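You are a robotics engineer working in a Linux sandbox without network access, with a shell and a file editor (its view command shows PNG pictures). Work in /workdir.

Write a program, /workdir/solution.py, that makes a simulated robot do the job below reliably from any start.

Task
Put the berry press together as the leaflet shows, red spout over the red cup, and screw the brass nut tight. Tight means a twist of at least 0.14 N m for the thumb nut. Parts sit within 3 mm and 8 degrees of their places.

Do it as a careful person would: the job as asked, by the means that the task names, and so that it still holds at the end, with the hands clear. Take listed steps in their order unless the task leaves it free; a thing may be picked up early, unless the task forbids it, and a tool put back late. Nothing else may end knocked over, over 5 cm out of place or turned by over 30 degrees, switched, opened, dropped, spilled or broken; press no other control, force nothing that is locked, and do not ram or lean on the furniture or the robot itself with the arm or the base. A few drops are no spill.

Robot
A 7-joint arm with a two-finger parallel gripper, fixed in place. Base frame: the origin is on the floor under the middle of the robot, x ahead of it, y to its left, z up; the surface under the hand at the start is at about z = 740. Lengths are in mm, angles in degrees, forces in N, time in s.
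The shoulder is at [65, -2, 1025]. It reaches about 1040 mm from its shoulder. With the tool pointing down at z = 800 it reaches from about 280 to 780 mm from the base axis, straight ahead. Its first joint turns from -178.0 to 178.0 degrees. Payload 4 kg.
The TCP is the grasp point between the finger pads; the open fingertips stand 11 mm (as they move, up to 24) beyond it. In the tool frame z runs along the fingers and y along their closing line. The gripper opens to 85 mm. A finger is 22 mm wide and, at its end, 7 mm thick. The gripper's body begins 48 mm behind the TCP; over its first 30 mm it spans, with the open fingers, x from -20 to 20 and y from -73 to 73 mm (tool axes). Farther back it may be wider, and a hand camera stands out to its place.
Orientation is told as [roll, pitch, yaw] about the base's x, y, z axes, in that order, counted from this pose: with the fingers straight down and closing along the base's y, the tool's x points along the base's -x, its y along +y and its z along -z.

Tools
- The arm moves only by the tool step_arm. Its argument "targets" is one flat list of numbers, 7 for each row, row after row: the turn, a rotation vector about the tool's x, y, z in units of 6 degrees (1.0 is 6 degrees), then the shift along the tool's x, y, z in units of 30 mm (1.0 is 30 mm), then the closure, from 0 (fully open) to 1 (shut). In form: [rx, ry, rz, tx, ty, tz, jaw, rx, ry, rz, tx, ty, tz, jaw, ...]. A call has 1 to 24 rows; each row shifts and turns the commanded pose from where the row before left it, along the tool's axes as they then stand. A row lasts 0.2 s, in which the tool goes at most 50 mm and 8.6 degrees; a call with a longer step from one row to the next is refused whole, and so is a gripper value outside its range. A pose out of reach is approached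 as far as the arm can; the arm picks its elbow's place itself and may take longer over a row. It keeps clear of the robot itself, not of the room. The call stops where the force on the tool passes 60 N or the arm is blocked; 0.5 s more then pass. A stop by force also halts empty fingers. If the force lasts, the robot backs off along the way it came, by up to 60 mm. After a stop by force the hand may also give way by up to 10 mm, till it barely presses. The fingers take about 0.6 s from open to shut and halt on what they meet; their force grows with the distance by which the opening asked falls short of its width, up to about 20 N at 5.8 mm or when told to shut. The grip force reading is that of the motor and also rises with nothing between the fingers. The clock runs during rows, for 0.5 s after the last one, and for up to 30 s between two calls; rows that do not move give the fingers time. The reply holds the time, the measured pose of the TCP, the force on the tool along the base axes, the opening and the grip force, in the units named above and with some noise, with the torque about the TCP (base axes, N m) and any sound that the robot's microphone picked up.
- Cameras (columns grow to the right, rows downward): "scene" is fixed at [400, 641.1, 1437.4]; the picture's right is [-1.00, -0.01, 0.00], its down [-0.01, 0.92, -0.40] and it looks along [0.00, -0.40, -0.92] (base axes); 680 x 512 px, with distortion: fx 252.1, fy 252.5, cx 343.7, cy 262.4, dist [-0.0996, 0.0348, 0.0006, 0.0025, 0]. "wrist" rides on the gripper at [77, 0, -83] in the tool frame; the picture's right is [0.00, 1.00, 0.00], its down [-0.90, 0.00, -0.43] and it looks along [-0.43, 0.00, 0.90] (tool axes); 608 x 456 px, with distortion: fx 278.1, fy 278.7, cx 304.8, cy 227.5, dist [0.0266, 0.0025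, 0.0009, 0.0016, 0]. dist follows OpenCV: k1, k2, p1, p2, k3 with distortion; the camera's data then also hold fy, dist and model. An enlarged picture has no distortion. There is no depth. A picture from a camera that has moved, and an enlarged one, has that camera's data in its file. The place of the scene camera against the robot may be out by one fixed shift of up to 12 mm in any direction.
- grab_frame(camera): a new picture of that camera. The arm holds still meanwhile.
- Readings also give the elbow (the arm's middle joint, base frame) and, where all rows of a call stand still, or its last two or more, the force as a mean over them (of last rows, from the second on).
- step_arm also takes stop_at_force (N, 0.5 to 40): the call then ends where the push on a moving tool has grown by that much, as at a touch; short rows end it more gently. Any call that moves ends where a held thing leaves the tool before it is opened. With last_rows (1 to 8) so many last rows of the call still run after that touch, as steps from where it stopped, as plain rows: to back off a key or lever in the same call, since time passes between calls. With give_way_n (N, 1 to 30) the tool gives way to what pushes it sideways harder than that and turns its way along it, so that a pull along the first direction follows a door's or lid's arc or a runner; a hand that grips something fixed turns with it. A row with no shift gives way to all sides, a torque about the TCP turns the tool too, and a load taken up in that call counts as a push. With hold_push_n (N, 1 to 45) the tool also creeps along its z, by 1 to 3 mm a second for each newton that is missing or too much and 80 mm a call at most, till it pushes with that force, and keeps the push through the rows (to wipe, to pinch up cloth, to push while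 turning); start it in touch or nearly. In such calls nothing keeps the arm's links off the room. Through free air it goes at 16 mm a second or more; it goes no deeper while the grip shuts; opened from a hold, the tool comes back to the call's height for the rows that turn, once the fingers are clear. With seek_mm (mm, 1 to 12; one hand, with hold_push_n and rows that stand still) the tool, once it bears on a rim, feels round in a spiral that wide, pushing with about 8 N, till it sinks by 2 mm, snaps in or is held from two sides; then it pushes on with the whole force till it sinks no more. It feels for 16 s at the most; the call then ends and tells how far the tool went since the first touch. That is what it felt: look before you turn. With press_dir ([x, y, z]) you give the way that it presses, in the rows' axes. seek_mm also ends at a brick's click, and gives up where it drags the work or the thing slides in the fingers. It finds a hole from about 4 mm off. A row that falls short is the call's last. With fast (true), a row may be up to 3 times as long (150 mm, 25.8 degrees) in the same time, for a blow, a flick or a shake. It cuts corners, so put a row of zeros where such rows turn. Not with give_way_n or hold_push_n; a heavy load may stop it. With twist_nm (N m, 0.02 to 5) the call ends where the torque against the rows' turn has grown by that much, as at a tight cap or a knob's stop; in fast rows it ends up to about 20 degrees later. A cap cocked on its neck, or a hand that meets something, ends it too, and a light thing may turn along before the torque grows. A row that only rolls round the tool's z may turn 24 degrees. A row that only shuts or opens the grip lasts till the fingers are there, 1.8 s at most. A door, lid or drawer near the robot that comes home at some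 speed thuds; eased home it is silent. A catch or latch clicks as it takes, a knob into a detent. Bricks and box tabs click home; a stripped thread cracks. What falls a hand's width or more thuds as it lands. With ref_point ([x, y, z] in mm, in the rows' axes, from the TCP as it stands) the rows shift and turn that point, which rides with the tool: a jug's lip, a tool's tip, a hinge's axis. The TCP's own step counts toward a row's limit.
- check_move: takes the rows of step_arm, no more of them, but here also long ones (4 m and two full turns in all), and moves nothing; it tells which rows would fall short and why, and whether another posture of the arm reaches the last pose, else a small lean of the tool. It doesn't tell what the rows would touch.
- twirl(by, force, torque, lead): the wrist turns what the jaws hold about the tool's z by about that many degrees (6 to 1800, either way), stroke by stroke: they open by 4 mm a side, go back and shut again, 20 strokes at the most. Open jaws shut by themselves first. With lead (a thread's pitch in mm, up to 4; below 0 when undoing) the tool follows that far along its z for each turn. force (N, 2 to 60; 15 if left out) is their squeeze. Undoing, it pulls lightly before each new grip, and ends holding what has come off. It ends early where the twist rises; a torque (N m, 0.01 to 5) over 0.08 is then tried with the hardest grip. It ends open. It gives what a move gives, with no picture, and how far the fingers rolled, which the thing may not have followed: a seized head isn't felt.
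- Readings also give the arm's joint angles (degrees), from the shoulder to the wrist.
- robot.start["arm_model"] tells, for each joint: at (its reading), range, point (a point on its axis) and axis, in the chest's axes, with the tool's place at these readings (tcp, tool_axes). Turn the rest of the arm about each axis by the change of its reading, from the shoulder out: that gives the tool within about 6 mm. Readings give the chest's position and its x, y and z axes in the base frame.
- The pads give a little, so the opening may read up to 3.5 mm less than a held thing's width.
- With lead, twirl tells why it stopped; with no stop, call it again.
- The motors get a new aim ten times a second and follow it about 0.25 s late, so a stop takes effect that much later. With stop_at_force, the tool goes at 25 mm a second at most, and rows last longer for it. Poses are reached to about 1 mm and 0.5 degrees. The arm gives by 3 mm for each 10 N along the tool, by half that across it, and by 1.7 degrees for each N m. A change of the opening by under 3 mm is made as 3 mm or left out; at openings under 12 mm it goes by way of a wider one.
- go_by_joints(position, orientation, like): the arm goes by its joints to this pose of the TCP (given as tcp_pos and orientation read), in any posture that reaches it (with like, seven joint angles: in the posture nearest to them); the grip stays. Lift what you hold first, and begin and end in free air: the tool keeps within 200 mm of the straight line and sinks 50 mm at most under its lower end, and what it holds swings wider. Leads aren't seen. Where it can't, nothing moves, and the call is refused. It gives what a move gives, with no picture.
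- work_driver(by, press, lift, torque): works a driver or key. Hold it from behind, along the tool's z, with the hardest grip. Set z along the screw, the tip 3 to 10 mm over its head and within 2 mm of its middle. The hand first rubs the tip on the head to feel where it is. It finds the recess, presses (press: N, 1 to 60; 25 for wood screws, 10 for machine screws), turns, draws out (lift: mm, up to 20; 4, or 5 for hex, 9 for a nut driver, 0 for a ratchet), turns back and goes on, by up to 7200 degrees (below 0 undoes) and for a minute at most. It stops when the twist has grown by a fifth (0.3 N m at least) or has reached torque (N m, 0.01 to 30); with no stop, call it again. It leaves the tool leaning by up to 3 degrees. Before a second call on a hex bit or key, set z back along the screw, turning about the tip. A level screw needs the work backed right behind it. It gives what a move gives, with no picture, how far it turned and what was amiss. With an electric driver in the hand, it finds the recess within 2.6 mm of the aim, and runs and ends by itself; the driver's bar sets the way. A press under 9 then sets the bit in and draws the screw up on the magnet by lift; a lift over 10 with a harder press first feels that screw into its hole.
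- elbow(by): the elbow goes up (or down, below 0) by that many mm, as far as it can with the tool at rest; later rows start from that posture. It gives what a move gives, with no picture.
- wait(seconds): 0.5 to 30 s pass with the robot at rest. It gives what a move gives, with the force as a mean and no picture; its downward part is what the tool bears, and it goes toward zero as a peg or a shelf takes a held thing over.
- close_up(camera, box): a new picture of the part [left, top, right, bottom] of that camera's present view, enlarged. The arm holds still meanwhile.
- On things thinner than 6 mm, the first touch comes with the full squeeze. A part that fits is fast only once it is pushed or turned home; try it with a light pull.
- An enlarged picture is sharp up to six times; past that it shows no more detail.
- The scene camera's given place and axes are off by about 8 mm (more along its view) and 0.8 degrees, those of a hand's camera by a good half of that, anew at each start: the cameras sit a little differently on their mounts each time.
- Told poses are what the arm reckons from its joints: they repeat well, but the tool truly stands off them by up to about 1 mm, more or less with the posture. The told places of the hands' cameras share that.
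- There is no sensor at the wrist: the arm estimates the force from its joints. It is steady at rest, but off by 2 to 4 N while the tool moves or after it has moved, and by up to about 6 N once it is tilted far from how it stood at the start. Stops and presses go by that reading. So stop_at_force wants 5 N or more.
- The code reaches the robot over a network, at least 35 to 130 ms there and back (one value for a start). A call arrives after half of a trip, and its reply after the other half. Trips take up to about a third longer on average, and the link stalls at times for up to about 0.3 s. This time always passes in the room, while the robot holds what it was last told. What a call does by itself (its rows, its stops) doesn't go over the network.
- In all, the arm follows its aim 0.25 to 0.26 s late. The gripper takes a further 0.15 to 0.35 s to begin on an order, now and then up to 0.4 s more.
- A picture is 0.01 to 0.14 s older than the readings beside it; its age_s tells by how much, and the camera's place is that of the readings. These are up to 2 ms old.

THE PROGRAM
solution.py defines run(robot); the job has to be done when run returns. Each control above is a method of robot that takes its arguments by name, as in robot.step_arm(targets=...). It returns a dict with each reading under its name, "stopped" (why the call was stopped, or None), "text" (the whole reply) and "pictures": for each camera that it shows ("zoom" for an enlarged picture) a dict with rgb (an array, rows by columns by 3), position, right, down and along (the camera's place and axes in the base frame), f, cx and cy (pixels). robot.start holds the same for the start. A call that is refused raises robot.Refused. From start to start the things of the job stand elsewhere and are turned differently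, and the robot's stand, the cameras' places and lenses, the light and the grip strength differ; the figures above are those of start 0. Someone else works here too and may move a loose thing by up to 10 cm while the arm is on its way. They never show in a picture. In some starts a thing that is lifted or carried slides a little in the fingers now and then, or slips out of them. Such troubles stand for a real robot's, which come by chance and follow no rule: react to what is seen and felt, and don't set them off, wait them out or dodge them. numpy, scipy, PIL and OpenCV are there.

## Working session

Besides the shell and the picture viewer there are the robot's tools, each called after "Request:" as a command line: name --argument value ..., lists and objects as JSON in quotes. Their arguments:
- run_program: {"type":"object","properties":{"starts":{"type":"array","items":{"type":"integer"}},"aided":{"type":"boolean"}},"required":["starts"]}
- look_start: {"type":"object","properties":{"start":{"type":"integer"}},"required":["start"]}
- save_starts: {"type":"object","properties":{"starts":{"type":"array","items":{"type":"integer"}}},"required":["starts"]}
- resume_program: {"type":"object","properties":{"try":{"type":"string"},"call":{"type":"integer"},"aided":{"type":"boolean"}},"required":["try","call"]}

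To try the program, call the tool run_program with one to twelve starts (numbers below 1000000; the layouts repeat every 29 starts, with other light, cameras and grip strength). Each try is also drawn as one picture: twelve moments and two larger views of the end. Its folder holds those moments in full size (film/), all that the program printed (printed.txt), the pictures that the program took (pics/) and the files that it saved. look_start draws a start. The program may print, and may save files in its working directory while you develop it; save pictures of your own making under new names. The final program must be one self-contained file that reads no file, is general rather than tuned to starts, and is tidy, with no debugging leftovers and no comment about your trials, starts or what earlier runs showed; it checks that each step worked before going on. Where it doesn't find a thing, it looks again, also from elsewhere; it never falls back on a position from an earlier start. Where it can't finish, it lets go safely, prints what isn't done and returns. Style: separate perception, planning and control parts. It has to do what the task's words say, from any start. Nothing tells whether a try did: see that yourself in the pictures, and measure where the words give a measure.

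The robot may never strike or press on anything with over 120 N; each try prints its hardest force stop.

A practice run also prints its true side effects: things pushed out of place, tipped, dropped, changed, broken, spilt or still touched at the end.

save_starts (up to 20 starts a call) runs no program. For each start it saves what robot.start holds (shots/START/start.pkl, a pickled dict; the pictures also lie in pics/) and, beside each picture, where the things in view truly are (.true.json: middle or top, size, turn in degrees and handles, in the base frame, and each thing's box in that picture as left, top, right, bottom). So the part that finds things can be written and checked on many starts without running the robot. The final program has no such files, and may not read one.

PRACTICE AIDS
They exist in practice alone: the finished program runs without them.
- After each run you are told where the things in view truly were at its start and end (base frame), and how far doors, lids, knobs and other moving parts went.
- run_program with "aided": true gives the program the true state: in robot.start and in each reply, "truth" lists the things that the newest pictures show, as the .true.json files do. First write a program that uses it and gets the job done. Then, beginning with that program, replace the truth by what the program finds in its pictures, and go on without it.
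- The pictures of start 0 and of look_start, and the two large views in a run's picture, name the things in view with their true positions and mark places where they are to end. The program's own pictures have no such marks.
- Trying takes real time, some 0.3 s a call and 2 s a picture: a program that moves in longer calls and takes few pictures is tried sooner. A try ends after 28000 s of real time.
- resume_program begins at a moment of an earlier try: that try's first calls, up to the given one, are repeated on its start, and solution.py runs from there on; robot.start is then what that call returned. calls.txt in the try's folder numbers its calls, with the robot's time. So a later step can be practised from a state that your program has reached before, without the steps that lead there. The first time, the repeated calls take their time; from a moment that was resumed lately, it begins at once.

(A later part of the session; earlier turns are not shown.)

Request:
run_program --starts '[102,105,106,107,108,109,116,117]' --aided true

```text
start 102: the program ran to its end; ended at 974 s after 486 calls; force stops 0; side effects: none; picture: runs/033_start102/film.png
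truly, at the start (base frame, mm): berry press foot middle [435.0, 601.0, 854.0], turned -41.0 degrees; pulp cup middle [203.0, 480.0, 769.0], turned -147.0 degrees; juice cup middle [411.0, 448.0, 769.0], turned 140.0 degrees; press bowl middle [205.0, 776.0, 773.0], turned 47.0 degrees; cone sieve middle [117.0, 623.0, 774.0], turned -67.0 degrees; auger middle [472.0, 350.0, 806.0], turned -40.0 degrees; hopper middle [592.0, 431.0, 755.0], turned 147.0 degrees; berry press crank middle [297.0, 481.0, 762.0], turned 140.0 degrees; thumb nut middle [409.0, 298.0, 749.0], turned 71.0 degrees; drying board middle [489.0, 335.0, 763.0], turned -40.0 degrees; egg box lid middle [630.0, 36.0, 814.0], turned to -0.0 degrees (shut 0.0, open 150.0); egg box middle [629.0, 35.0, 773.0], turned 145.0 degrees
truly, at the end (base frame, mm): berry press foot middle [435.0, 601.0, 854.0], turned -41.0 degrees; pulp cup middle [367.0, 662.0, 785.0], turned -158.0 degrees; juice cup middle [503.0, 543.0, 785.0], turned -156.0 degrees; press bowl middle [434.0, 603.0, 857.0], turned -41.0 degrees; cone sieve middle [435.0, 602.0, 874.0], turned 176.0 degrees; auger middle [435.0, 602.0, 898.0], turned -51.0 degrees; hopper middle [436.0, 602.0, 916.0], turned 136.0 degrees; berry press crank middle [469.0, 629.0, 957.0], turned 39.0 degrees; thumb nut middle [435.0, 601.0, 964.0], turned 31.0 degrees; drying board middle [489.0, 335.0, 763.0], turned -40.0 degrees; leaflet middle [583.0, 760.0, 873.0], turned -45.0 degrees
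truly, parts that move: egg box lid turns from 0 (shut) to 150 (open) degrees: -0 at the start, -0 to -0 on the way, -0 at the end
The press is put together and its nut is tight.
None 165

start 105: the program ran to its end; ended at 1207 s after 567 calls; force stops 0; side effects: none; picture: runs/033_start105/film.png
truly, at the start (base frame, mm): berry press foot middle [462.0, 478.0, 854.0], turned -35.0 degrees; pulp cup middle [284.0, 460.0, 769.0], turned -23.0 degrees; juice cup middle [419.0, 254.0, 769.0], turned -18.0 degrees; press bowl middle [295.0, 680.0, 773.0], turned 152.0 degrees; cone sieve middle [157.0, 535.0, 774.0], turned 36.0 degrees; auger middle [468.0, 114.0, 794.0], turned -154.0 degrees; hopper middle [597.0, 260.0, 755.0], turned -20.0 degrees; berry press crank middle [365.0, 362.0, 762.0], turned 0.0 degrees; thumb nut middle [733.0, 280.0, 749.0], turned -117.0 degrees; drying board middle [521.0, 141.0, 763.0], turned -66.0 degrees
truly, at the end (base frame, mm): berry press foot middle [462.0, 478.0, 854.0], turned -35.0 degrees; pulp cup middle [388.0, 529.0, 785.0], turned -118.0 degrees; juice cup middle [536.0, 425.0, 785.0], turned -23.0 degrees; press bowl middle [461.0, 478.0, 857.0], turned -36.0 degrees; cone sieve middle [462.0, 477.0, 874.0], turned -29.0 degrees; auger middle [462.0, 478.0, 898.0], turned -71.0 degrees; hopper middle [462.0, 477.0, 916.0], turned -41.0 degrees; berry press crank middle [503.0, 492.0, 957.0], turned 19.0 degrees; thumb nut middle [462.0, 478.0, 964.0], turned -90.0 degrees; leaflet middle [638.0, 622.0, 873.0], turned -45.0 degrees
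truly, parts that move: egg box lid turns from 0 (shut) to 150 (open) degrees: -0 at the start, -0 to -0 on the way, -0 at the end
The press is put together and its nut is tight.
['it is no longer where it was'] 185

start 106: the program ran to its end; ended at 1400 s after 667 calls; force stops 0; side effects: none; picture: runs/033_start106/film.png
truly, at the start (base frame, mm): berry press foot middle [423.0, 454.0, 854.0], turned -39.0 degrees; pulp cup middle [219.0, 318.0, 769.0], turned -7.0 degrees; juice cup middle [384.0, 264.0, 769.0], turned -39.0 degrees; press bowl middle [220.0, 705.0, 773.0], turned 42.0 degrees; cone sieve middle [99.0, 515.0, 774.0], turned 175.0 degrees; auger middle [534.0, 257.0, 794.0], turned -45.0 degrees; hopper middle [624.0, 335.0, 755.0], turned -43.0 degrees; berry press crank middle [296.0, 365.0, 762.0], turned -50.0 degrees; thumb nut middle [308.0, 247.0, 749.0], turned -20.0 degrees; egg box lid middle [630.0, -106.0, 814.0], turned to -0.0 degrees (shut 0.0, open 150.0); drying board middle [479.0, 192.0, 763.0], turned -45.0 degrees; egg box middle [629.0, -106.0, 773.0], turned 145.0 degrees
truly, at the end (base frame, mm): berry press foot middle [423.0, 454.0, 854.0], turned -39.0 degrees; pulp cup middle [352.0, 511.0, 785.0], turned 44.0 degrees; juice cup middle [493.0, 397.0, 785.0], turned -63.0 degrees; press bowl middle [421.0, 455.0, 857.0], turned -39.0 degrees; cone sieve middle [422.0, 455.0, 874.0], turned 61.0 degrees; auger middle [423.0, 454.0, 898.0], turned 17.0 degrees; hopper middle [423.0, 454.0, 916.0], turned -6.0 degrees; berry press crank middle [436.0, 413.0, 957.0], turned -73.0 degrees; thumb nut middle [423.0, 454.0, 964.0], turned -119.0 degrees; leaflet middle [559.0, 644.0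, 873.0], turned -46.0 degrees; drying board middle [479.0, 192.0, 763.0], turned -45.0 degrees
truly, parts that move: egg box lid turns from 0 (shut) to 150 (open) degrees: -0 at the start, -0 to -0 on the way, -0 at the end
The press is put together and its nut is tight.
['the arm stopped short: stopped in row 4:', 'the arm stopped short: stopped in row 6:'] 266

start 107: the program ran to its end; ended at 1003 s after 489 calls; force stops 0; side effects: none; picture: runs/033_start107/film.png
truly, at the start (base frame, mm): berry press foot middle [409.0, 512.0, 854.0], turned 130.0 degrees; pulp cup middle [199.0, 462.0, 769.0], turned 168.0 degrees; juice cup middle [418.0, 316.0, 769.0], turned 15.0 degrees; press bowl middle [221.0, 678.0, 773.0], turned -114.0 degrees; cone sieve middle [113.0, 545.0, 774.0], turned -158.0 degrees; auger middle [605.0, 275.0, 775.0], turned 158.0 degrees; hopper middle [643.0, 336.0, 755.0], turned -42.0 degrees; berry press crank middle [326.0, 420.0, 762.0], turned -62.0 degrees; thumb nut middle [329.0, 293.0, 749.0], turned -79.0 degrees; drying board middle [515.0, 228.0, 763.0], turned -45.0 degrees; leaflet middle [581.0, 665.0, 873.0], turned -40.0 degrees
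truly, at the end (base frame, mm): berry press foot middle [409.0, 512.0, 854.0], turned 130.0 degrees; pulp cup middle [468.0, 443.0, 785.0], turned 118.0 degrees; juice cup middle [351.0, 581.0, 785.0], turned -65.0 degrees; press bowl middle [410.0, 510.0, 857.0], turned 130.0 degrees; cone sieve middle [410.0, 511.0, 874.0], turned 109.0 degrees; auger middle [410.0, 512.0, 898.0], turned -172.0 degrees; hopper middle [410.0, 512.0, 916.0], turned -34.0 degrees; berry press crank middle [367.0, 505.0, 957.0], turned -172.0 degrees; thumb nut middle [409.0, 512.0, 964.0], turned -8.0 degrees; leaflet middle [581.0, 665.0, 873.0], turned -40.0 degrees; drying board middle [515.0, 228.0, 763.0], turned -45.0 degrees
truly, parts that move: egg box lid turns from 0 (shut) to 150 (open) degrees: -0 at the start, -0 to -0 on the way, -0 at the end
The press is put together and its nut is tight.
None 174

start 108: the program ran to its end; ended at 1014 s after 496 calls; force stops 0; side effects: none; picture: runs/033_start108/film.png
truly, at the start (base frame, mm): berry press foot middle [429.0, 462.0, 854.0], turned -58.0 degrees; pulp cup middle [173.0, 382.0, 769.0], turned -101.0 degrees; juice cup middle [412.0, 256.0, 769.0], turned 69.0 degrees; press bowl middle [225.0, 625.0, 773.0], turned -15.0 degrees; cone sieve middle [100.0, 502.0, 774.0], turned -38.0 degrees; auger middle [494.0, 72.0, 794.0], turned 141.0 degrees; hopper middle [601.0, 321.0, 755.0], turned -59.0 degrees; berry press crank middle [294.0, 340.0, 762.0], turned -103.0 degrees; thumb nut middle [612.0, 135.0, 754.0], turned 77.0 degrees; green hood middle [57.0, 679.0, 765.0], turned -45.0 degrees; orange screw ring middle [-10.0, 739.0, 750.0], turned -45.0 degrees; orange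 feeding bottle middle [145.0, 760.0, 799.0], turned -45.0 degrees
truly, at the end (base frame, mm): berry press foot middle [430.0, 462.0, 854.0], turned -57.0 degrees; pulp cup middle [382.0, 538.0, 785.0], turned 127.0 degrees; juice cup middle [478.0, 386.0, 785.0], turned 57.0 degrees; press bowl middle [429.0, 464.0, 857.0], turned -57.0 degrees; cone sieve middle [430.0, 463.0, 874.0], turned -82.0 degrees; auger middle [429.0, 462.0, 898.0], turned 120.0 degrees; hopper middle [430.0, 463.0, 916.0], turned -27.0 degrees; berry press crank middle [451.0, 425.0, 957.0], turned -60.0 degrees; thumb nut middle [430.0, 462.0, 964.0], turned 40.0 degrees; leaflet middle [570.0, 622.0, 873.0], turned -43.0 degrees; drying board middle [539.0, 172.0, 763.0], turned -59.0 degrees
truly, parts that move: egg box lid turns from 0 (shut) to 150 (open) degrees: -0 at the start, -0 to -0 on the way, -0 at the end
The press is put together and its nut is tight.
None 178

start 109: the program ran to its end; ended at 967 s after 301 calls; force stops 0; side effects: none; picture: runs/033_start109/film.png
truly, at the start (base frame, mm): berry press foot middle [487.0, 560.0, 854.0], turned -42.0 degrees; pulp cup middle [339.0, 331.0, 769.0], turned -38.0 degrees; juice cup middle [375.0, 414.0, 769.0], turned -157.0 degrees; press bowl middle [305.0, 703.0, 773.0], turned -109.0 degrees; cone sieve middle [141.0, 614.0, 774.0], turned 49.0 degrees; auger middle [475.0, 339.0, 806.0], turned -111.0 degrees; hopper middle [641.0, 411.0, 755.0], turned -51.0 degrees; berry press crank middle [263.0, 502.0, 762.0], turned -87.0 degrees; thumb nut middle [442.0, 235.0, 749.0], turned 86.0 degrees; egg box lid middle [700.0, -35.0, 814.0], turned to -0.0 degrees (shut 0.0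, open 150.0); egg box middle [700.0, -36.0, 773.0], turned 145.0 degrees; drying board middle [456.0, 332.0, 763.0], turned -52.0 degrees
truly, at the end (base frame, mm): berry press foot middle [487.0, 560.0, 854.0], turned -42.0 degrees; pulp cup middle [421.0, 620.0, 785.0], turned 9.0 degrees; juice cup middle [555.0, 499.0, 785.0], turned 177.0 degrees; press bowl middle [487.0, 560.0, 857.0], turned -42.0 degrees; cone sieve middle [487.0, 559.0, 874.0], turned -53.0 degrees; auger middle [475.0, 339.0, 806.0], turned -111.0 degrees; hopper middle [641.0, 411.0, 755.0], turned -51.0 degrees; berry press crank middle [263.0, 502.0, 762.0], turned -87.0 degrees; thumb nut middle [442.0, 235.0, 749.0], turned 86.0 degrees; egg box lid middle [700.0, -35.0, 814.0], turned to -0.0 degrees (shut 0.0, open 150.0); egg box middle [700.0, -36.0, 773.0], turned 145.0 degrees; drying board middle [456.0, 332.0, 763.0], turned -52.0 degrees
truly, parts that move: egg box lid turns from 0 (shut) to 150 (open) degrees: -0 at the start, -0 to -0 on the way, -0 at the end
Not done: the auger is nowhere to be seen. Still to fit: auger, hopper, crank, nut; the nut is not known to be tight.
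None 419

start 116: the program ran to its end; ended at 1022 s after 492 calls; force stops 0; side effects: none; picture: runs/033_start116/film.png
truly, at the start (base frame, mm): berry press foot middle [456.0, 532.0, 854.0], turned -40.0 degrees; pulp cup middle [252.0, 440.0, 769.0], turned -169.0 degrees; juice cup middle [422.0, 171.0, 769.0], turned -15.0 degrees; press bowl middle [239.0, 788.0, 773.0], turned 43.0 degrees; cone sieve middle [134.0, 593.0, 774.0], turned -71.0 degrees; auger middle [483.0, 274.0, 806.0], turned -42.0 degrees; hopper middle [627.0, 327.0, 755.0], turned -90.0 degrees; berry press crank middle [365.0, 348.0, 762.0], turned -113.0 degrees; thumb nut middle [581.0, 184.0, 749.0], turned 152.0 degrees; green hood middle [57.0, 750.0, 765.0], turned -45.0 degrees
truly, at the end (base frame, mm): berry press foot middle [456.0, 532.0, 854.0], turned -40.0 degrees; pulp cup middle [387.0, 589.0, 785.0], turned -164.0 degrees; juice cup middle [527.0, 474.0, 785.0], turned 170.0 degrees; press bowl middle [456.0, 533.0, 857.0], turned -40.0 degrees; cone sieve middle [456.0, 532.0, 874.0], turned -99.0 degrees; auger middle [457.0, 533.0, 898.0], turned -67.0 degrees; hopper middle [457.0, 532.0, 916.0], turned -85.0 degrees; berry press crank middle [474.0, 493.0, 957.0], turned -67.0 degrees; thumb nut middle [456.0, 532.0, 964.0], turned -172.0 degrees; drying board middle [500.0, 260.0, 763.0], turned -42.0 degrees; leaflet middle [601.0, 673.0, 873.0], turned -44.0 degrees
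truly, parts that move: egg box lid turns from 0 (shut) to 150 (open) degrees: -0 at the start, -0 to -0 on the way, -0 at the end
The press is put together and its nut is tight.
None 162

start 117: the program ran to its end; ended at 950 s after 478 calls; force stops 0; side effects: none; picture: runs/033_start117/film.png
truly, at the start (base frame, mm): berry press foot middle [477.0, 535.0, 854.0], turned -44.0 degrees; pulp cup middle [232.0, 539.0, 769.0], turned -141.0 degrees; juice cup middle [380.0, 417.0, 769.0], turned 91.0 degrees; press bowl middle [278.0, 785.0, 773.0], turned 53.0 degrees; cone sieve middle [167.0, 621.0, 774.0], turned 80.0 degrees; auger middle [480.0, 163.0, 794.0], turned 48.0 degrees; hopper middle [655.0, 371.0, 755.0], turned -143.0 degrees; berry press crank middle [313.0, 484.0, 762.0], turned 61.0 degrees; thumb nut middle [584.0, 300.0, 749.0], turned 130.0 degrees; drying board middle [520.0, 220.0, 763.0], turned -19.0 degrees; egg box lid middle [700.0, -35.0, 814.0], turned to -0.0 degrees (shut 0.0, open 150.0); egg box middle [700.0, -36.0, 773.0], turned 145.0 degrees
truly, at the end (base frame, mm): berry press foot middle [477.0, 535.0, 854.0], turned -44.0 degrees; pulp cup middle [413.0, 598.0, 785.0], turned 114.0 degrees; juice cup middle [542.0, 473.0, 785.0], turned 61.0 degrees; press bowl middle [477.0, 536.0, 857.0], turned -44.0 degrees; cone sieve middle [477.0, 535.0, 874.0], turned 36.0 degrees; auger middle [477.0, 535.0, 898.0], turned 122.0 degrees; hopper middle [477.0, 535.0, 916.0], turned -112.0 degrees; berry press crank middle [514.0, 558.0, 957.0], turned 32.0 degrees; thumb nut middle [477.0, 535.0, 964.0], turned 146.0 degrees; leaflet middle [623.0, 685.0, 873.0], turned -48.0 degrees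; drying board middle [520.0, 220.0, 763.0], turned -19.0 degrees
truly, parts that move: egg box lid turns from 0 (shut) to 150 (open) degrees: -0 at the start, -0 to -0 on the way, -0 at the end
The press is put together and its nut is tight.
None 168
```

```bash
cd /workdir; grep -n -i "auger\|mount" runs/033_start109/log.txt | sed -E 's/ moved\([^)]*\)\([^)]*\)//' | cut -c1-190; echo; grep -n -B3 -A3 MISHAP runs/033_start106/log.txt | cut -c1-260
```

```text
4:[78] mount (4.88 -4.66 -4.25 -0.19 0.26 0.20)
11:[78] detect auger 8 ['0.64(475 340)', '0.47(341 333)', '0.39(671 573)']
60:[439] o38 inspect auger s0.86 c0.81 at(475.3 339.2 750.5) tilt 0.1 err(0.3 0.3 -1.5) ttilt 0 dyaw 111.0
61:[477] o39 inspect auger s0.86 c0.74 at(475.2 339.2 750.3) tilt 0.0 err(0.2 0.3 -1.7) ttilt 0 dyaw 111.0
62:[534] detect auger 3 ['0.68(474 339)', '0.44(449 348)', '0.41(480 313)']
63:[558] o40 inspect auger s0.87 c0.81 at(475.4 338.8 751.2) tilt 0.1 err(0.5 -0.1 -0.8) ttilt 0 dyaw 111.0
64:[597] o41 inspect auger s0.85 c0.75 at(475.2 339.0 750.1) tilt 0.0 err(0.3 0.1 -1.9) ttilt 0 dyaw 111.0
65:[647] o42 inspect auger s0.43 c0.60 at(452.0 345.2 791.5) tilt 120.7 err(21.8 -5.9 -42.1) ttilt 0 dyaw -85.9
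67:[721] detect auger 8 ['0.64(475 340)', '0.42(701 530)', '0.39(-85 394)']
71:[764] o43 inspect auger s0.88 c0.82 at(475.4 339.1 750.9) tilt 0.1 err(0.4 0.2 -1.1) ttilt 0 dyaw 111.0
72:[803] o44 inspect auger s0.85 c0.74 at(475.3 339.3 750.1) tilt 0.0 err(0.3 0.3 -1.9) ttilt 0 dyaw 111.0
73:[844] o45 inspect auger s0.62 c0.25 at(670.5 569.0 839.1) tilt 169.7 err(199.4 221.3 -20.0) ttilt 0 dyaw -68.7
74:[872] o46 inspect auger s0.51 c0.28 at(703.7 558.6 736.1) tilt 30.1 err(202.3 213.7 -23.2) ttilt 0 dyaw -68.0
75:[917] o47 inspect auger s0.28 c0.02 at(-84.0 407.7 738.4) tilt 6.9 err(-564.0 64.6 -14.0) ttilt 0 dyaw 110.8
77:[951] o48 inspect auger s0.42 c0.19 at(590.6 446.3 731.4) tilt 79.6 err(158.1 75.6 -64.8) ttilt 0 dyaw 78.3

90-[598]   shut 26.0
91-[600] o61 watch crank s0.92 c0.80 at(268.5 396.1 790.5) tilt 0.4 moved(0.1 -0.6 0.2)(0.1 0.3 0.0) err(-0.5 -0.3 -0.3) ttilt 0 dyaw -0.2
92-[602]   follow False  off(0.2 -0.3 -18.2) 0.1deg at (269 396 940) F (-0.3 0.7 0.5) w 0.0 (63 24 2 96 -1 60 68) stopped in row 4: the held thing left the tool; the commanded pose is now the measured one []
93:[602] MISHAP the arm stopped short: stopped in row 4: the held thing left the tool; the commanded pose is now the measured one
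94-[603]   shut 0.0
95-[622] o62 inspect crank s0.32 c0.55 at(332.6 368.8 752.7) tilt 78.5 moved(63.8 -27.4 12.4)(68.2 81.3 -128.0) err(14.4 -58.1 5.1) ttilt 90 dyaw -179.6
96-[671]   REFUSED go_by_joints it found no way there; nothing moved (52 16 -0 87 -0 97 4) (82 11 -27 100 36 82 -115)
--
102-[744] o65 approach crank s0.95 c0.98 at(222.8 433.0 753.1) tilt 89.2 moved(-0.2 0.1 0.0)(0.0 -0.0 -0.1) err(-0.7 -0.1 -0.5) ttilt 90 dyaw 0.1
103-[747]   shut 5.2
104-[748]   follow False  off(0.5 0.2 -7.6) 0.2deg at (259 414 815) F (-0.7 1.0 0.1) w 0.0 (63 36 -0 103 -2 40 86) stopped in row 6: the held thing left the tool; the commanded pose is now the measured one []
105:[748] MISHAP the arm stopped short: stopped in row 6: the held thing left the tool; the commanded pose is now the measured one
106-[749]   shut 0.0
107-[764] o66 inspect crank s0.85 c0.90 at(223.8 446.3 753.5) tilt 89.7 moved(0.5 12.5 0.5)(-0.3 0.5 -10.7) err(-0.1 0.5 -0.4) ttilt 90 dyaw 0.4
108-[778] PLAN crank c20.9 71/24>40/25 d0 S20 play10 seat(132.2 533.0 752.6)
```

```bash
cd /workdir && cat src/25_fit.py src/32_detect.py
```

```text
@dataclass
class Fit:
    pose: np.ndarray
    score: float
    colour: float = 1.0
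    doubt: float = 0.0

    @property
    def quality(self):
        return self.score * self.colour ** 0.25 - self.doubt


def edge_merits(mesh, pose, views, anchor):
    """A function that rates steps (shifts and turns in the frame `anchor`) by the edges they land on."""
    tracks = []
    for view in views:
        points, ways = visible_edges(mesh, pose, view, 260)
        if len(points):
            tracks.append((view, apply(inverse(anchor) @ pose, points), doubled(edge_normals(view, pose, points, ways)[1])))

    def merits(steps, blur):
        spins = Rotation.from_rotvec(steps[:, 3:], degrees=True).as_matrix()
        merit = np.zeros(len(steps))
        for view, points, double in tracks:
            pixels = view.project(apply(anchor, points @ spins.transpose(0, 2, 1) + steps[:, None, :3]))
            response = view.sample(view.edge_field(blur * view.scale(anchor[:3, 3])), pixels)
            merit += np.sum(response * double, axis=(1, 2)) / max(len(points), 100)
        return merit
    return merits


def glance(mesh, pose, views):
    """A quick rating of a pose that may be a few mm out."""
    steps = np.random.default_rng(1).normal(size=(400, 6)) * (2.5, 2.5, 2.5, 0, 0, 0)
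    return edge_merits(mesh, pose, views, frame(apply(pose, mesh.faces).mean(axis=(0, 1))))(steps, 1.0).max()


def search_poses(mesh, pose, views, anchor, spread):
    """A few distinct poses that lay the mesh's edges on the pictures' edges.

    The pose is varied in the frame `anchor`, by about `spread` (three shifts, three turns)."""
    rng, merits = np.random.default_rng(1), edge_merits(mesh, pose, views, anchor)
    leaders, width = np.zeros((1, 6)), spread
    for blur in max(spread[:3].max(), 1.5) * np.array([0.45, 0.3, 0.18, 0.1]):
        steps = np.vstack([leaders, leaders[rng.integers(len(leaders), size=800)] + rng.normal(size=(800, 6)) * width])
        leaders, width = steps[np.argsort(-merits(steps, blur))[:25]], width * 0.45
    distinct = []
    for step in leaders:
        if len(distinct) < 2 and all(np.max(np.abs(step - other) / (spread + 1e-6)) > 0.3 for other in distinct):
            distinct.append(step)
    return [anchor @ twist(step) @ inverse(anchor) @ pose for step in distinct]


class Track:
    """The edges of a mesh that one view shows. As the arm tells its pose only to about a mm, the view
    may see all of them `aside` by a few pixels."""

    def __init__(self, mesh, view):
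        self.mesh, self.view, self.aside = mesh, view, np.zeros(2)
        self.points = self.ways = None

    def renew(self, pose):
        """Picks the edge points for this pose; tells whether there are enough."""
        self.points, self.ways = visible_edges(self.mesh, pose, self.view)
        return len(self.points) > 20

    def settle_aside(self, pose):
        """Tries all small shifts for the one that lays most edge points on picture edges."""
        pixels, normals = edge_normals(self.view, pose, self.points, self.ways)
        scale, line = self.view.scale(pose[:3, 3]), np.linspace(-1.8, 1.8, 13)
        shifts, reach = np.array(list(itertools.product(line, line))), int(2.6 * scale) + 1
        strength = edge_profile(self.view, pixels, normals, reach)
        met = np.take_along_axis(strength, np.round(normals @ shifts.T * scale).astype(int) + reach, axis=1)
        self.aside = scale * shifts[np.argmax(np.mean(met / (met + 6), axis=0) * (1 - np.sum(shifts ** 2, axis=1) / 25))]

    def match(self, pose, tolerance):
        """For each edge point: pixel, normal, offset in pixels to the likeliest picture edge, and weight."""
        pixels, normals = edge_normals(self.view, pose, self.points, self.ways)
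        sigma = max(tolerance * self.view.scale(pose[:3, 3]), 0.9)
        offsets, weights = edge_candidates(self.view, pixels + self.aside, normals, 2.5 * sigma)
        weights = weights * np.exp(-0.5 * (offsets / sigma) ** 2)
        return pixels, normals, offsets[np.arange(len(offsets)), weights.argmax(axis=1)], weights.max(axis=1)

    def found(self, pose):
        """How well the picture shows each edge point, and its worth: the outline counts most, as glare can hide the rest."""
        pixels, normals, _, weights = self.match(pose, 0.45)
        body = self.view.silhouette([self.mesh.at(pose)], 0)
        inner = self.view.sample(body, pixels + 3 * normals) * self.view.sample(body, pixels - 3 * normals)
        trust = 1 - min(np.sum((self.aside / self.view.scale(pose[:3, 3])) ** 2) / 25, 1)
        return trust * np.minimum(weights / 0.45, 1), 1 - 0.65 * inner


def refine_pose(mesh, pose, views, anchor, spread):
    """Least-squares fit of the mesh's edges to those of the pictures."""
    nudges = [anchor @ twist(0.01 * row) @ inverse(anchor) for row in np.eye(6)]
    tracks = [Track(mesh, view) for view in views]
    for count, tolerance in enumerate((1.2, 0.9, 0.7, 0.5, 0.4, 0.3, 0.3)):
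        tracks = [track for track in tracks if count % 3 or track.renew(pose)]
        if not tracks:
            return Fit(pose, 0.0)
        matrix = np.diag(np.r_[0.3 / np.maximum(spread, 1e-4) ** 2, np.ones(2 * len(tracks))])
        vector = np.zeros(len(matrix))
        for track, own in zip(tracks, np.arange(6, len(matrix)).reshape(-1, 2)):
            if count == 1 and len(tracks) > 1:
                track.settle_aside(pose)
            pixels, normals, offsets, weights = track.match(pose, tolerance)
            slopes = np.zeros((len(matrix), len(pixels)))
            slopes[:6] = [np.sum((track.view.project(apply(nudge @ pose, track.points)) - pixels) * normals, axis=1) / 0.01
                          for nudge in nudges]
            slopes[own] = normals.T
            matrix += (slopes * weights) @ slopes.T
            vector += (slopes * weights) @ offsets
            matrix[own, own] += 0.1 * weights.sum()
            vector[own] -= 0.1 * weights.sum() * track.aside
        step = np.linalg.solve(matrix, vector)
        pose = anchor @ twist(np.clip(step[:6], -spread, spread)) @ inverse(anchor) @ pose
        for track, aside in zip(tracks, step[6:].reshape(-1, 2)):
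            track.aside += aside
    found, worth = np.hstack([track.found(pose) for track in tracks])
    return Fit(pose, float(np.average(found, weights=worth)))


def fit_pose(mesh, pose, views, anchor, spread):
    starts = [pose] + search_poses(mesh, pose, views, anchor, spread)
    return max((refine_pose(mesh, start, views, anchor, spread) for start in starts), key=lambda fit: fit.score)



SURE, GOOD, FAIR, PASSABLE, LIKELY, DOUBTFUL = 0.8, 0.7, 0.67, 0.6, 0.55, 0.4


class Volume:
    """The colours and edges that the views see through each cell of the space over the table."""

    CELL, LAYER = 4.0, 10.0
    EDGES = (BIRCH + 1, BIRCH + 2)

    def __init__(self, views, centre, half_width, layers=13):
        line = np.arange(-half_width, half_width, self.CELL)
        x, y = np.meshgrid(centre[0] + line, centre[1] + line)
        self.ground = np.dstack([x, y, np.full_like(x, centre[2])])
        self.channels = np.zeros((layers, *x.shape, self.EDGES[-1] + 1), np.float32)
        seen = np.zeros((layers, *x.shape, 1), np.float32)
        for view in views:
            tints = view.tints[..., :BIRCH + 1].astype(np.float32)
            for layer in range(layers):
                pixels = view.project(self.ground + (layer + 0.5) * self.LAYER * Z)
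                shown = cv2.erode(view.sample(view.unscreened, pixels, cv2.BORDER_CONSTANT), None)[..., None]
                self.channels[layer] += shown * np.dstack([view.sample(tints, pixels), edge_map(view.sample(view.smooth, pixels), 60)])
                seen[layer] += shown
        self.channels /= np.maximum(seen, min(len(views), 2))

    def response(self, points, channel, weights=1.0):
        """The mean of a channel at the points, for each place on the table that they might be moved to."""
        cells = np.round(points[:, :2] / self.CELL).astype(int)
        layers = np.clip(points[:, 2] // self.LAYER, 0, len(self.channels) - 1).astype(int)
        reach, total = np.abs(cells).max(), 0
        for layer in np.unique(layers):
            kernel = np.zeros((2 * reach + 1,) * 2, np.float32)
            np.add.at(kernel, tuple((cells[:, ::-1] + reach).T), weights * (layers == layer) / len(points))
            total += cv2.filter2D(self.channels[layer, ..., channel], -1, kernel, borderType=cv2.BORDER_CONSTANT)
        return total

    def outline_response(self, mesh):
        """How well edges follow the mesh's outlines as seen from above, for each place on the table."""
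        upward = mesh.sides[..., 2] > 0.05
        edges = mesh.edges[upward[:, 0] != upward[:, 1]]
        points, ways = along_edges(edges, np.linalg.norm((edges[:, 1] - edges[:, 0])[:, :2], axis=1), 300)
        normals = doubled(unit(np.cross(ways, Z)))
        return sum(self.response(points, channel, weights) for channel, weights in zip(self.EDGES, normals.T))

    def candidates(self, part, rests, count):
        """The likeliest poses of a part in one of the rests: its colours must fill its shape and end at its outline."""
        best, choice = np.full(self.ground.shape[:2], -1.0), np.zeros(self.ground.shape[:2], int)
        tints = TINT_OF[part.mesh.colours[part.point_faces]]
        weights = {tint: np.sqrt(np.sum(tints == tint)) for tint in set(tints) - {-1, WOOD}}
        main = max(weights, key=weights.get)
        for index, rest in enumerate(rests):
            points = apply(rest, part.points)
            shown = part.mesh.normals[part.point_faces] @ rest[2, :3] > -0.3
            filled = sum(weight * self.response(points[shown & (tints == tint)], tint) for tint, weight in weights.items())
            merit = filled / sum(weights.values()) * (1 + 2 * self.outline_response(part.mesh.at(rest))) \
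                - 1.3 * self.response(surroundings(points), main)
            choice[merit > best] = index
            best = np.maximum(best, merit)
        peaks = np.argwhere((best == cv2.dilate(best, np.ones((9, 9), np.uint8))) & (best > 0.05))
        peaks = sorted(map(tuple, peaks), key=lambda cell: -best[cell])[:count]
        return [frame(self.ground[cell]) @ rests[choice[cell]] for cell in peaks]


def surroundings(points):
    """Points on a belt round a shape, a little clear of it as seen from above."""
    belt = (points[:, None] + 10 * circle(1, 0, 8)).reshape(-1, 3)
    return belt[cKDTree(points[:, :2]).query(belt[:, :2])[0] > 7]


def colour_match(part, pose, views):
    """How well the colours of the part's visible surface agree with the pictures, from 0 to 1."""
    every = max(len(part.points) // 500, 1)
    own, faces = part.points[::every], part.point_faces[::every]
    points, tints, found = apply(pose, own), TINT_OF[part.mesh.colours[faces]], {}
    for view in views:
        eye, pixels = view.pose[:3, 3], view.project(points)
        own_eye = apply(inverse(pose), eye)
        shown = (np.sum(unit(own_eye - own) * part.mesh.normals[faces], axis=1) > 0.2) & view.contains(pixels) & (tints >= 0)
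        shown[shown] = ~hidden(own[shown], own_eye, [part.mesh]) & ~hidden(points[shown], eye, view.screens)
        for tint in set(tints[shown]):
            found.setdefault(tint, []).extend(view.sample(view.tints[..., tint], pixels[shown & (tints == tint)]))
    weights = [np.sqrt(len(values)) for values in found.values()]
    return float(np.average([np.mean(values) for values in found.values()], weights=weights)) if found else 0.0


def best_views(views, point, count):
    """The views that show a point largest, well inside the picture and clear of the hand."""
    def worth(view):
        pixel = view.project(point[None])
        return view.scale(point) * view.contains(pixel, 25)[0] * view.sample(view.unscreened, pixel).item() \
            * (unit(point - view.pose[:3, 3]) @ view.pose[:3, 2]) ** 2
    return sorted((view for view in views if worth(view) > 0), key=worth, reverse=True)[:count]


def measure(part, pose, views, slack, lean=0.0, spin=0.0, pivot=None, facing=0.0):
    """Fits a part whose pose may be out by `slack` mm, `lean` degrees of tilt and `spin` of yaw.

    A threefold `slack` runs along the bearing `facing`, across it and upward."""
    slack, lean = np.broadcast_to(slack, 3), 0 if part is FOOT else lean
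    pose = twist(untwist(pose))  # keeps rounding errors from growing from fit to fit
    axes = pose if part.is_round and lean else turn(Z, facing)
    anchor = frame(apply(pose, part.middle) if pivot is None else pivot, axes[:3, :3])
    spread = np.r_[slack, lean, lean, 0 if part.is_round and (lean or abs(pose[2, 2]) > 0.99) else spin]
    fit = fit_pose(part.mesh, pose, views, anchor, spread)
    if part is BOWL and spin > 2:
        turned = [refine_pose(part.mesh, fit.pose @ turn(Z, yaw), views, anchor, spread) for yaw in (-27, -19, -12, -7, -3, 3, 7, 12, 19, 27)]
        fit = best_of([fit] + turned)
    return Fit(fit.pose, fit.score / part.clarity, colour_match(part, fit.pose, views))


def remeasure(part, pose, view, slack):
    """Corrects a pose by what one view can tell; a flat view tells nothing of the distance."""
    sight = unit(apply(pose, part.middle) - view.pose[:3, 3])
    slack = (slack, slack, 0) if sight[2] < -0.65 else (0, slack, slack)
    return measure(part, pose, [view], slack, spin=1.5, facing=bearing(sight))


def detect(part, volume, views):
    """Fits at the distinct places where the part may stand or lie, the best first.

    Glare can make a true place look unlikely, so less likely ones are tried until a fit is good."""
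    queues = {slope: volume.candidates(part, list(rests), 8 if slope else 24)
              for slope, rests in itertools.groupby(part.rests, key=lambda rest: round(tilt(rest)))}
    fits, distinct = [], []
    for batch in range(4):
        for slope, queue in queues.items():
            size = 2 if slope else 6
            for pose in queue[batch * size:(batch + 1) * size]:
                near = best_views(views, apply(pose, part.middle), 4)
                if near:
                    fit = measure(part, pose, near, (3, 3, 6), spin=6)
                    fits.append(replace(fit, score=fit.score * (1 - 0.08 * (min(len(views), 4) - len(near)) - slope / 1800)))
        if fits and best_of(fits).quality > GOOD:
            break
    for fit in sorted(fits, key=lambda fit: -fit.quality):
        if all(part.distance(fit.pose, other.pose) > 25 for other in distinct):
            distinct.append(fit)
    return distinct


def carve(views, known, centre, half_width):
    """Points on whatever else stands on the table: where hardly any view sees the top or a known mesh."""
    line, heights = np.arange(-half_width, half_width, 6.0), np.arange(6, 290, 8.0)
    cells = np.stack(np.meshgrid(heights, line, line, indexing="ij")[::-1], axis=-1) + centre
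    votes = np.zeros((*cells.shape[:-1], 2), np.float32)
    for view in views:
        bare = np.maximum(view.tints[..., WOOD], view.silhouette(known, 3))
        image = np.dstack([1 - bare, np.ones_like(bare)]) * view.unscreened[..., None]
        for layer, tally in zip(cells, votes):
            tally += view.sample(image, view.project(layer), cv2.BORDER_CONSTANT)
    possible = votes[..., 0] >= 0.75 * votes[..., 1]
    solid = ndimage.binary_opening(possible & (votes[..., 1] > 1.5), np.ones((2, 2, 2)))
    solid = ndimage.binary_propagation(solid & (heights < 25)[:, None, None], mask=solid)
    solid = ndimage.binary_propagation(solid, np.ones((3, 1, 1)), mask=possible)
    return cells[solid & ~ndimage.binary_erosion(solid)]


def orientations(part, pose):
    """Poses about the same middle for all the ways in which the part might lie or lean."""
    spins = part.rests if not part.is_round else [np.eye(4), turn(Y, 180)] + [
        turn(Z, yaw) @ turn(Y, slope) for slope in (25, 45, 67, 90, 112) for yaw in range(0, 360, 30)]
    return [frame(apply(pose, part.middle), spin[:3, :3]) @ frame(-part.middle) for spin in spins]


def best_of(fits):
    return max(fits, key=lambda fit: fit.quality)


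def checked_for_hub(fit, views):
    """The nut's faces differ only by the hub, brass on brass; so it is overturned if that fits nearly as well."""
    overturned = measure(NUT, fit.pose @ shift(z=24) @ OVERTURN, views, 1.5, lean=3)
    return overturned if overturned.quality > fit.quality - 0.055 else fit


def identify(part, pose, views, doubt):
    """Fits a part that is near `pose` but may be turned in any way; the worse the fits, the more ways are tried.

    `doubt` tells how unlikely it is for the part to stay in a pose."""
    def weighed(guess, slack, lean, spin):
        fit = measure(part, guess, views, slack, lean, spin)
        return replace(fit, doubt=doubt(fit.pose))

    def belief(fit):
        return fit.quality - tilt(fit.pose) / 3600

    expected = other = weighed(pose, 4, 4, 5)
    if belief(expected) < SURE:
        guesses = sorted(orientations(part, pose), key=lambda guess: -glance(part.mesh, guess, views))
        fits = [weighed(guess, 3, 8, 8) for guess in guesses[:5]]
        if max(map(belief, [expected, *fits])) < FAIR:
            fits += [weighed(guess, 3, 8, 8) for guess in guesses[5:]]
        if part is SIEVE:  # its band fits from either end
            fits += [weighed(fit.pose @ shift(z=106) @ OVERTURN, 3, 6, 6) for fit in (expected, best_of(fits))]
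        other = max(fits, key=belief)
        other = max(other, weighed(other.pose, 1.5, 3, 3), key=belief)
    fit = other if belief(other) > belief(expected) + 0.04 else expected
    return checked_for_hub(fit, views) if part is NUT and tilt(fit.pose) < 50 else fit


def follow_in_hand(part, pose, view, tool):
    """Fits a part that may have slid in the jaws or swung about their closing line, but more likely has not."""
    def tried(guess, slack, lean, spin):
        return measure(part, guess, [view], slack, lean, spin, pivot=tool[:3, 3])

    def better(fit, other, margin):
        return other if other.quality > fit.quality + margin else fit

    fit = better(tried(pose, 0.15, 0.05, 0.05), tried(pose, 1.5, 3, 3), 0.04)
    if fit.quality < SURE:
        fit = better(fit, tried(pose, 5, 10, 8), 0.05)
    if fit.quality < FAIR:
        swung = [tool @ turn(Y, angle) @ inverse(tool) @ pose for angle in (-45, -30, -15, 15, 30, 45)]
        fit = better(fit, best_of(tried(guess, 5, 6, 6) for guess in swung), 0.08)
    return fit
```

```bash
cd /workdir && grep -n "board" runs/033_start109/log.txt | cut -c1-200; ls runs/033_start109/pics | head -12; grep -h "detect drying" runs/03[0-3]_start*/log.txt | cut -c1-110 | head -40; sed -n '/def board_shape/,/^def /p' src/15_shapes.py
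```

```text
6:[78] detect drying board 8 ['0.52(457 332)', '0.33(910 337)', '0.32(738 177)']
66:[721] detect drying board 8 ['0.51(457 333)', '0.37(917 349)', '0.33(843 277)']
000_scene.json
000_scene.png
000_wrist.json
000_wrist.png
007_wrist.json
007_wrist.png
011_wrist.json
011_wrist.png
015_wrist.json
015_wrist.png
019_wrist.json
019_wrist.png
[62] detect drying board 8 ['0.62(499 261)', '0.41(533 232)', '0.33(534 263)']
[62] detect drying board 8 ['0.89(521 220)', '0.42(536 188)', '0.37(677 113)']
[63] detect drying board 8 ['0.83(479 192)', '0.49(828 261)', '0.36(738 168)']
[64] detect drying board 8 ['0.84(515 226)', '0.41(867 292)', '0.41(515 191)']
[71] detect drying board 8 ['0.88(575 -53)', '0.41(373 -252)', '0.41(311 -280)']
[64] detect drying board 8 ['0.80(473 335)', '0.42(480 48)', '0.42(539 109)']
[64] detect drying board 8 ['0.90(516 208)', '0.45(441 88)', '0.28(372 -72)']
[69] detect drying board 8 ['0.84(498 211)', '0.45(861 294)', '0.34(533 213)']
[72] detect drying board 8 ['0.72(529 273)', '0.29(841 202)', '0.25(619 -23)']
[63] detect drying board 8 ['0.51(374 228)', '0.32(374 192)', '0.31(409 227)']
[70] detect drying board 8 ['0.71(444 157)', '0.35(653 81)', '0.33(831 262)']
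[74] detect drying board 8 ['0.90(515 298)', '0.41(515 262)', '0.38(558 58)']
[63] detect drying board 8 ['0.63(499 261)', '0.42(533 231)', '0.41(861 303)']
[63] detect drying board 8 ['0.90(521 220)', '0.43(536 189)', '0.34(570 7)']
[64] detect drying board 8 ['0.84(479 192)', '0.49(829 261)', '0.30(742 171)']
[74] detect drying board 8 ['0.88(575 -53)', '0.41(375 -252)', '0.41(328 -255)']
[64] detect drying board 8 ['0.80(474 335)', '0.42(477 48)', '0.41(539 109)']
[64] detect drying board 8 ['0.90(516 208)', '0.44(439 89)', '0.35(813 278)']
[64] detect drying board 8 ['0.52(374 229)', '0.46(405 -26)', '0.45(434 3)']
[974] detect drying board 8 ['0.73(374 228)', '0.46(433 2)', '0.32(374 193)']
[79] detect drying board 8 ['0.90(515 298)', '0.41(515 262)', '0.41(549 48)']
[64] detect drying board 8 ['0.73(394 290)', '0.39(-97 635)', '0.33(761 330)']
[63] detect drying board 8 ['0.81(418 201)', '0.49(506 48)', '0.40(521 55)']
[73] detect drying board 8 ['0.66(489 336)', '0.48(340 258)', '0.42(74 525)']
[1116] detect drying board 8 ['0.74(488 336)', '0.47(337 261)', '0.46(498 67)']
[63] detect drying board 8 ['0.66(427 135)', '0.40(496 32)', '0.37(652 82)']
[64] detect drying board 8 ['0.68(445 296)', '0.46(717 285)', '0.43(654 222)']
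[63] detect drying board 8 ['0.80(473 335)', '0.40(482 53)', '0.37(508 330)']
[64] detect drying board 8 ['0.51(374 229)', '0.44(428 -4)', '0.40(753 329)']
[64] detect drying board 8 ['0.78(422 275)', '0.34(788 351)', '0.33(573 144)']
[73] detect drying board 8 ['0.66(489 336)', '0.50(339 259)', '0.42(77 521)']
[64] detect drying board 8 ['0.82(520 141)', '0.48(644 4)', '0.39(856 318)']
[73] detect drying board 8 ['0.81(478 193)', '0.39(839 277)', '0.27(694 131)']
[66] detect drying board 8 ['0.87(515 227)', '0.39(754 290)', '0.30(822 247)']
[80] detect drying board 8 ['0.83(540 171)', '0.35(858 213)', '0.33(723 81)']
[78] detect drying board 8 ['0.52(457 332)', '0.33(910 337)', '0.32(738 177)']
[721] detect drying board 8 ['0.51(457 333)', '0.37(917 349)', '0.33(843 277)']
[63] detect drying board 8 ['0.68(501 259)', '0.48(667 203)', '0.47(591 21)']
[71] detect drying board 8 ['0.85(520 221)', '0.46(900 337)', '0.37(535 189)']
def board_shape():
    """The drying board with its peg."""
    return box((-55, -30, 0), (55, 30, 12), BIRCH) + lathe([(3, 11), (3, 47), (0, 47)], BIRCH, 12).at(shift(-22))


def fingertip_reach(opening):
```

```bash
cd /workdir && cat src/20_view.py && python dev/grid.py /tmp/a.jpg 1 1200 runs/033_start109/o038*.jpg runs/033_start109/o039*.jpg
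```

```text
# ======================================================================================
# Perception
# ======================================================================================

TINT_OF = np.array([GREEN, RED, CREAM, DARK, BRASS, BIRCH, WOOD, CREAM, CREAM, -1])


def ramp(value, zero, one):
    return np.clip((value - zero) / (one - zero), 0, 1)


def tint_maps(rgb):
    """How well each pixel matches the colours GREEN to WOOD, from 0 to 1; WOOD is the table top's."""
    r, g, b = np.log(cv2.GaussianBlur(rgb.astype(np.float32), (0, 0), 0.8) + 8).transpose(2, 0, 1)
    warm, yellow = r - g, g - b
    woody = (np.abs(warm - 0.3) < 0.12) & (np.abs(yellow - 0.38) < 0.2)
    wood = [np.median(v[woody]) if woody.mean() > 0.1 else usual for v, usual in ((warm, 0.26), (yellow, 0.32), (g, 4.5))]
    share = (warm * wood[0] + yellow * wood[1]) / (wood[0] ** 2 + wood[1] ** 2)
    stray = np.hypot(warm - share * wood[0], yellow - share * wood[1])
    light = g - wood[2]
    grey = ramp(share, 0.65, 0.45) * ramp(share, -0.6, -0.4) * ramp(stray, 0.2, 0.13)
    return np.dstack([ramp(warm, -0.08, -0.18) * ramp(yellow, 0.6, 0.45) * ramp(yellow, -0.1, 0),
                      ramp(warm - 0.6 * yellow, 0.22, 0.38),
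                      grey * ramp(light, -0.35, 0.15),
                      grey * ramp(light, 0.25, -0.1),
                      ramp(yellow - warm, 0.2, 0.36) * ramp(warm, -0.1, 0.05),
                      ramp(share, 0.35, 0.55) * ramp(stray, 0.2, 0.14) * ramp(light, 0.2, 0.45),
                      ramp(share, 0.4, 0.6) * ramp(share, 2.1, 1.8) * ramp(stray, 0.15, 0.1)]).astype(np.float16)


def doubled(normals):
    """The (cos, sin) of twice the direction of each flat normal, which is the same for either side of an edge."""
    return np.c_[normals[:, 0] ** 2 - normals[:, 1] ** 2, 2 * normals[:, 0] * normals[:, 1]]


def edge_map(image, faint):
    """For each pixel, the doubled normal of its edge, weakened where the squared contrast is only `faint`."""
    dx, dy = (cv2.Sobel(image, cv2.CV_32F, *order, scale=0.125) for order in ((1, 0), (0, 1)))
    xx, xy, yy = (dx * dx).sum(axis=2), (dx * dy).sum(axis=2), (dy * dy).sum(axis=2)
    return np.dstack([xx - yy, 2 * xy]) / (xx + yy + faint)[..., None]


def along_edges(edges, lengths, count):
    """Points spread evenly over edges that count with these lengths, and the edges' directions there."""
    marks = np.r_[0, np.cumsum(lengths)]
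    spots = np.linspace(0, marks[-1], count + 2)[1:-1]
    index = np.searchsorted(marks, spots) - 1
    ways = edges[index, 1] - edges[index, 0]
    return edges[index, 0] + ways * ((spots - marks[index]) / lengths[index])[:, None], unit(ways)


class View:
    """A picture with its camera; a hand camera's told pose is corrected by the shared `mount`.

    `screens` are meshes that may hide what is looked for, the robot's own hand first."""

    def __init__(self, picture, mount, screens=()):
        self.rgb = np.asarray(picture["rgb"])
        self.size = np.array(self.rgb.shape[1::-1])
        self.focal = np.array([picture["f"], picture.get("fy", picture["f"])], float)
        self.centre = np.array([picture["cx"], picture["cy"]], float)
        self.distortion = np.array(picture.get("dist", np.zeros(5)), float)
        axes = np.array([picture[key] for key in ("right", "down", "along")], float).T
        self.told = frame(picture["position"], Rotation.from_matrix(axes).as_matrix())
        self.mount, self.screens, self.edge_fields = mount, list(screens), {}
        self.smooth = np.sqrt(cv2.GaussianBlur(self.rgb.astype(np.float32), (0, 0), 0.8) + 8) * 16

    @property
    def pose(self):
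        return self.told @ self.mount

    @cached_property
    def tints(self):
        return tint_maps(self.rgb)

    @cached_property
    def unscreened(self):
        """1 where the picture isn't covered by the robot's own hand."""
        return 1 - self.silhouette(self.screens[:1], 5)

    def edge_field(self, blur):
        """The picture's edge map, spread over about `blur` pixels."""
        level = round(2 * np.log2(max(blur, 0.7)))
        if level not in self.edge_fields:
            self.edge_fields[level] = cv2.GaussianBlur(edge_map(self.smooth, 30), (0, 0), 2 ** (level / 2)).astype(np.float16)
        return self.edge_fields[level]

    def silhouette(self, meshes, margin):
        """1 where the meshes lie in the picture, grown by `margin` pixels."""
        mask = np.zeros(self.rgb.shape[:2], np.uint8)
        for mesh in meshes:
            ahead = apply(inverse(self.pose), mesh.faces)[..., 2].min(axis=1) > 10
            for corners in self.project(mesh.faces[ahead]):
                cv2.fillConvexPoly(mask, corners.round().astype(np.int32), 1)
        return cv2.dilate(mask, np.ones((2 * margin + 1,) * 2, np.uint8)).astype(np.float32)

    def project(self, points, pose=None):
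        local = apply(inverse(self.pose if pose is None else pose), points)
        x, y = np.moveaxis(np.clip(local[..., :2] / np.maximum(local[..., 2:], 1.0), -2, 2), -1, 0)
        k1, k2, p1, p2, _ = self.distortion
        r2 = x * x + y * y
        gain = 1 + k1 * r2 + k2 * r2 * r2
        bent = [x * gain + 2 * p1 * x * y + p2 * (r2 + 2 * x * x), y * gain + 2 * p2 * x * y + p1 * (r2 + 2 * y * y)]
        return np.stack(bent, axis=-1) * self.focal + self.centre

    def rays(self, pixels):
        """The directions of these pixels in the camera's own frame."""
        matrix = np.array([[self.focal[0], 0, self.centre[0]], [0, self.focal[1], self.centre[1]], [0, 0, 1]])
        flat = cv2.undistortPoints(np.asarray(pixels, float).reshape(-1, 1, 2), matrix, self.distortion)[:, 0]
        return unit(np.c_[flat, np.ones(len(flat))])

    def on_level(self, pixels, z):
        """Where the rays through these pixels reach the height z."""
        rays = self.rays(pixels) @ self.pose[:3, :3].T
        return self.pose[:3, 3] + rays * ((z - self.pose[2, 3]) / np.minimum(rays[:, 2:], -1e-3))

    def contains(self, pixels, margin=2):
        return np.all((pixels >= margin) & (pixels < self.size - 1 - margin), axis=-1)

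    def scale(self, point):
        """Pixels per mm at a point."""
        return self.focal[0] / max((point - self.pose[:3, 3]) @ self.pose[:3, 2], 1.0)

    def sample(self, image, pixels, border=cv2.BORDER_REPLICATE):
        grid = pixels.astype(np.float32).reshape(len(pixels), -1, 2)
        values = cv2.remap(np.asarray(image, np.float32), grid, None, cv2.INTER_LINEAR, borderMode=border)
        return values.reshape(pixels.shape[:-1] + image.shape[2:])


def hidden(points, eye, meshes):
    """Which points lie behind an opaque face of the meshes, seen from the eye."""
    rays = (points - eye).astype(np.float32)
    result = np.zeros(len(points), bool)
    for mesh in meshes:
        corners = mesh.faces - eye
        depth = np.sum(corners[:, 0] * mesh.normals, axis=1)
        front = (depth < 0) & (mesh.colours != CLEAR)
        corners, depth = corners[front], depth[front].astype(np.float32)
        walls = np.cross(corners, np.roll(corners, -1, axis=1)).astype(np.float32)
        behind = rays @ mesh.normals[front].T.astype(np.float32) < depth - 0.3
        for k in range(4):
            behind &= rays @ walls[:, k].T <= 0
        result |= behind.any(axis=1)
    return result


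def visible_edges(mesh, pose, view, count=500):
    """Points on the creases and outlines that the view shows, and their directions (own frame)."""
    eye = view.pose[:3, 3]
    own_eye = apply(inverse(pose), eye)
    facing = np.einsum("ijk,ik->ij", mesh.sides, own_eye - mesh.edges.mean(axis=1)) > 0
    edges = mesh.edges[(facing[:, 0] != facing[:, 1]) | (mesh.creased & facing.any(axis=1))]
    ends = view.project(apply(pose, edges))
    lengths = np.linalg.norm(ends[:, 1] - ends[:, 0], axis=1) * view.contains(ends, -view.size[0] / 3).any(axis=1)
    points, ways = along_edges(edges, lengths, min(count, int(lengths.sum() / 2)))
    world = apply(pose, points)
    keep = view.contains(view.project(world), 4) & ~hidden(points, own_eye, [mesh]) & ~hidden(world, eye, view.screens)
    return points[keep], ways[keep]


def edge_normals(view, pose, points, ways):
    pixels = view.project(apply(pose, points))
    along = unit(view.project(apply(pose, points + 0.2 * ways)) - pixels)
    return pixels, along[:, ::-1] * (1, -1)


def edge_profile(view, pixels, normals, reach):
    """The strength of the edges that cross each normal, from -reach to reach pixels."""
    steps = np.arange(-reach - 1, reach + 2)[None, :, None]
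    along = normals[:, None, ::-1] * (1, -1)
    line = pixels[:, None] + steps * normals[:, None]
    colours = sum(view.sample(view.smooth, line + k * along) for k in (-3, -1.5, 0, 1.5, 3)) / 5
    return np.linalg.norm(colours[:, 2:] - colours[:, :-2], axis=2) / 2


def edge_candidates(view, pixels, normals, reach, count=4):
    """Offsets along each normal of its strongest edges, and their weights from 0 to 1."""
    strength = edge_profile(view, pixels, normals, int(reach) + 2)
    left, middle, right = strength[:, :-2], strength[:, 1:-1], strength[:, 2:]
    peaks = np.where((middle > left) & (middle >= right) & (middle > 1.5), middle, 0)
    offsets = np.arange(middle.shape[1]) - middle.shape[1] // 2 \
        + 0.5 * (left - right) / np.minimum(left - 2 * middle + right, -1e-6)
    best = np.argsort(-peaks, axis=1)[:, :count]
    peaks = np.take_along_axis(peaks, best, axis=1)
    return np.take_along_axis(offsets, best, axis=1), peaks / (peaks + 6)
```

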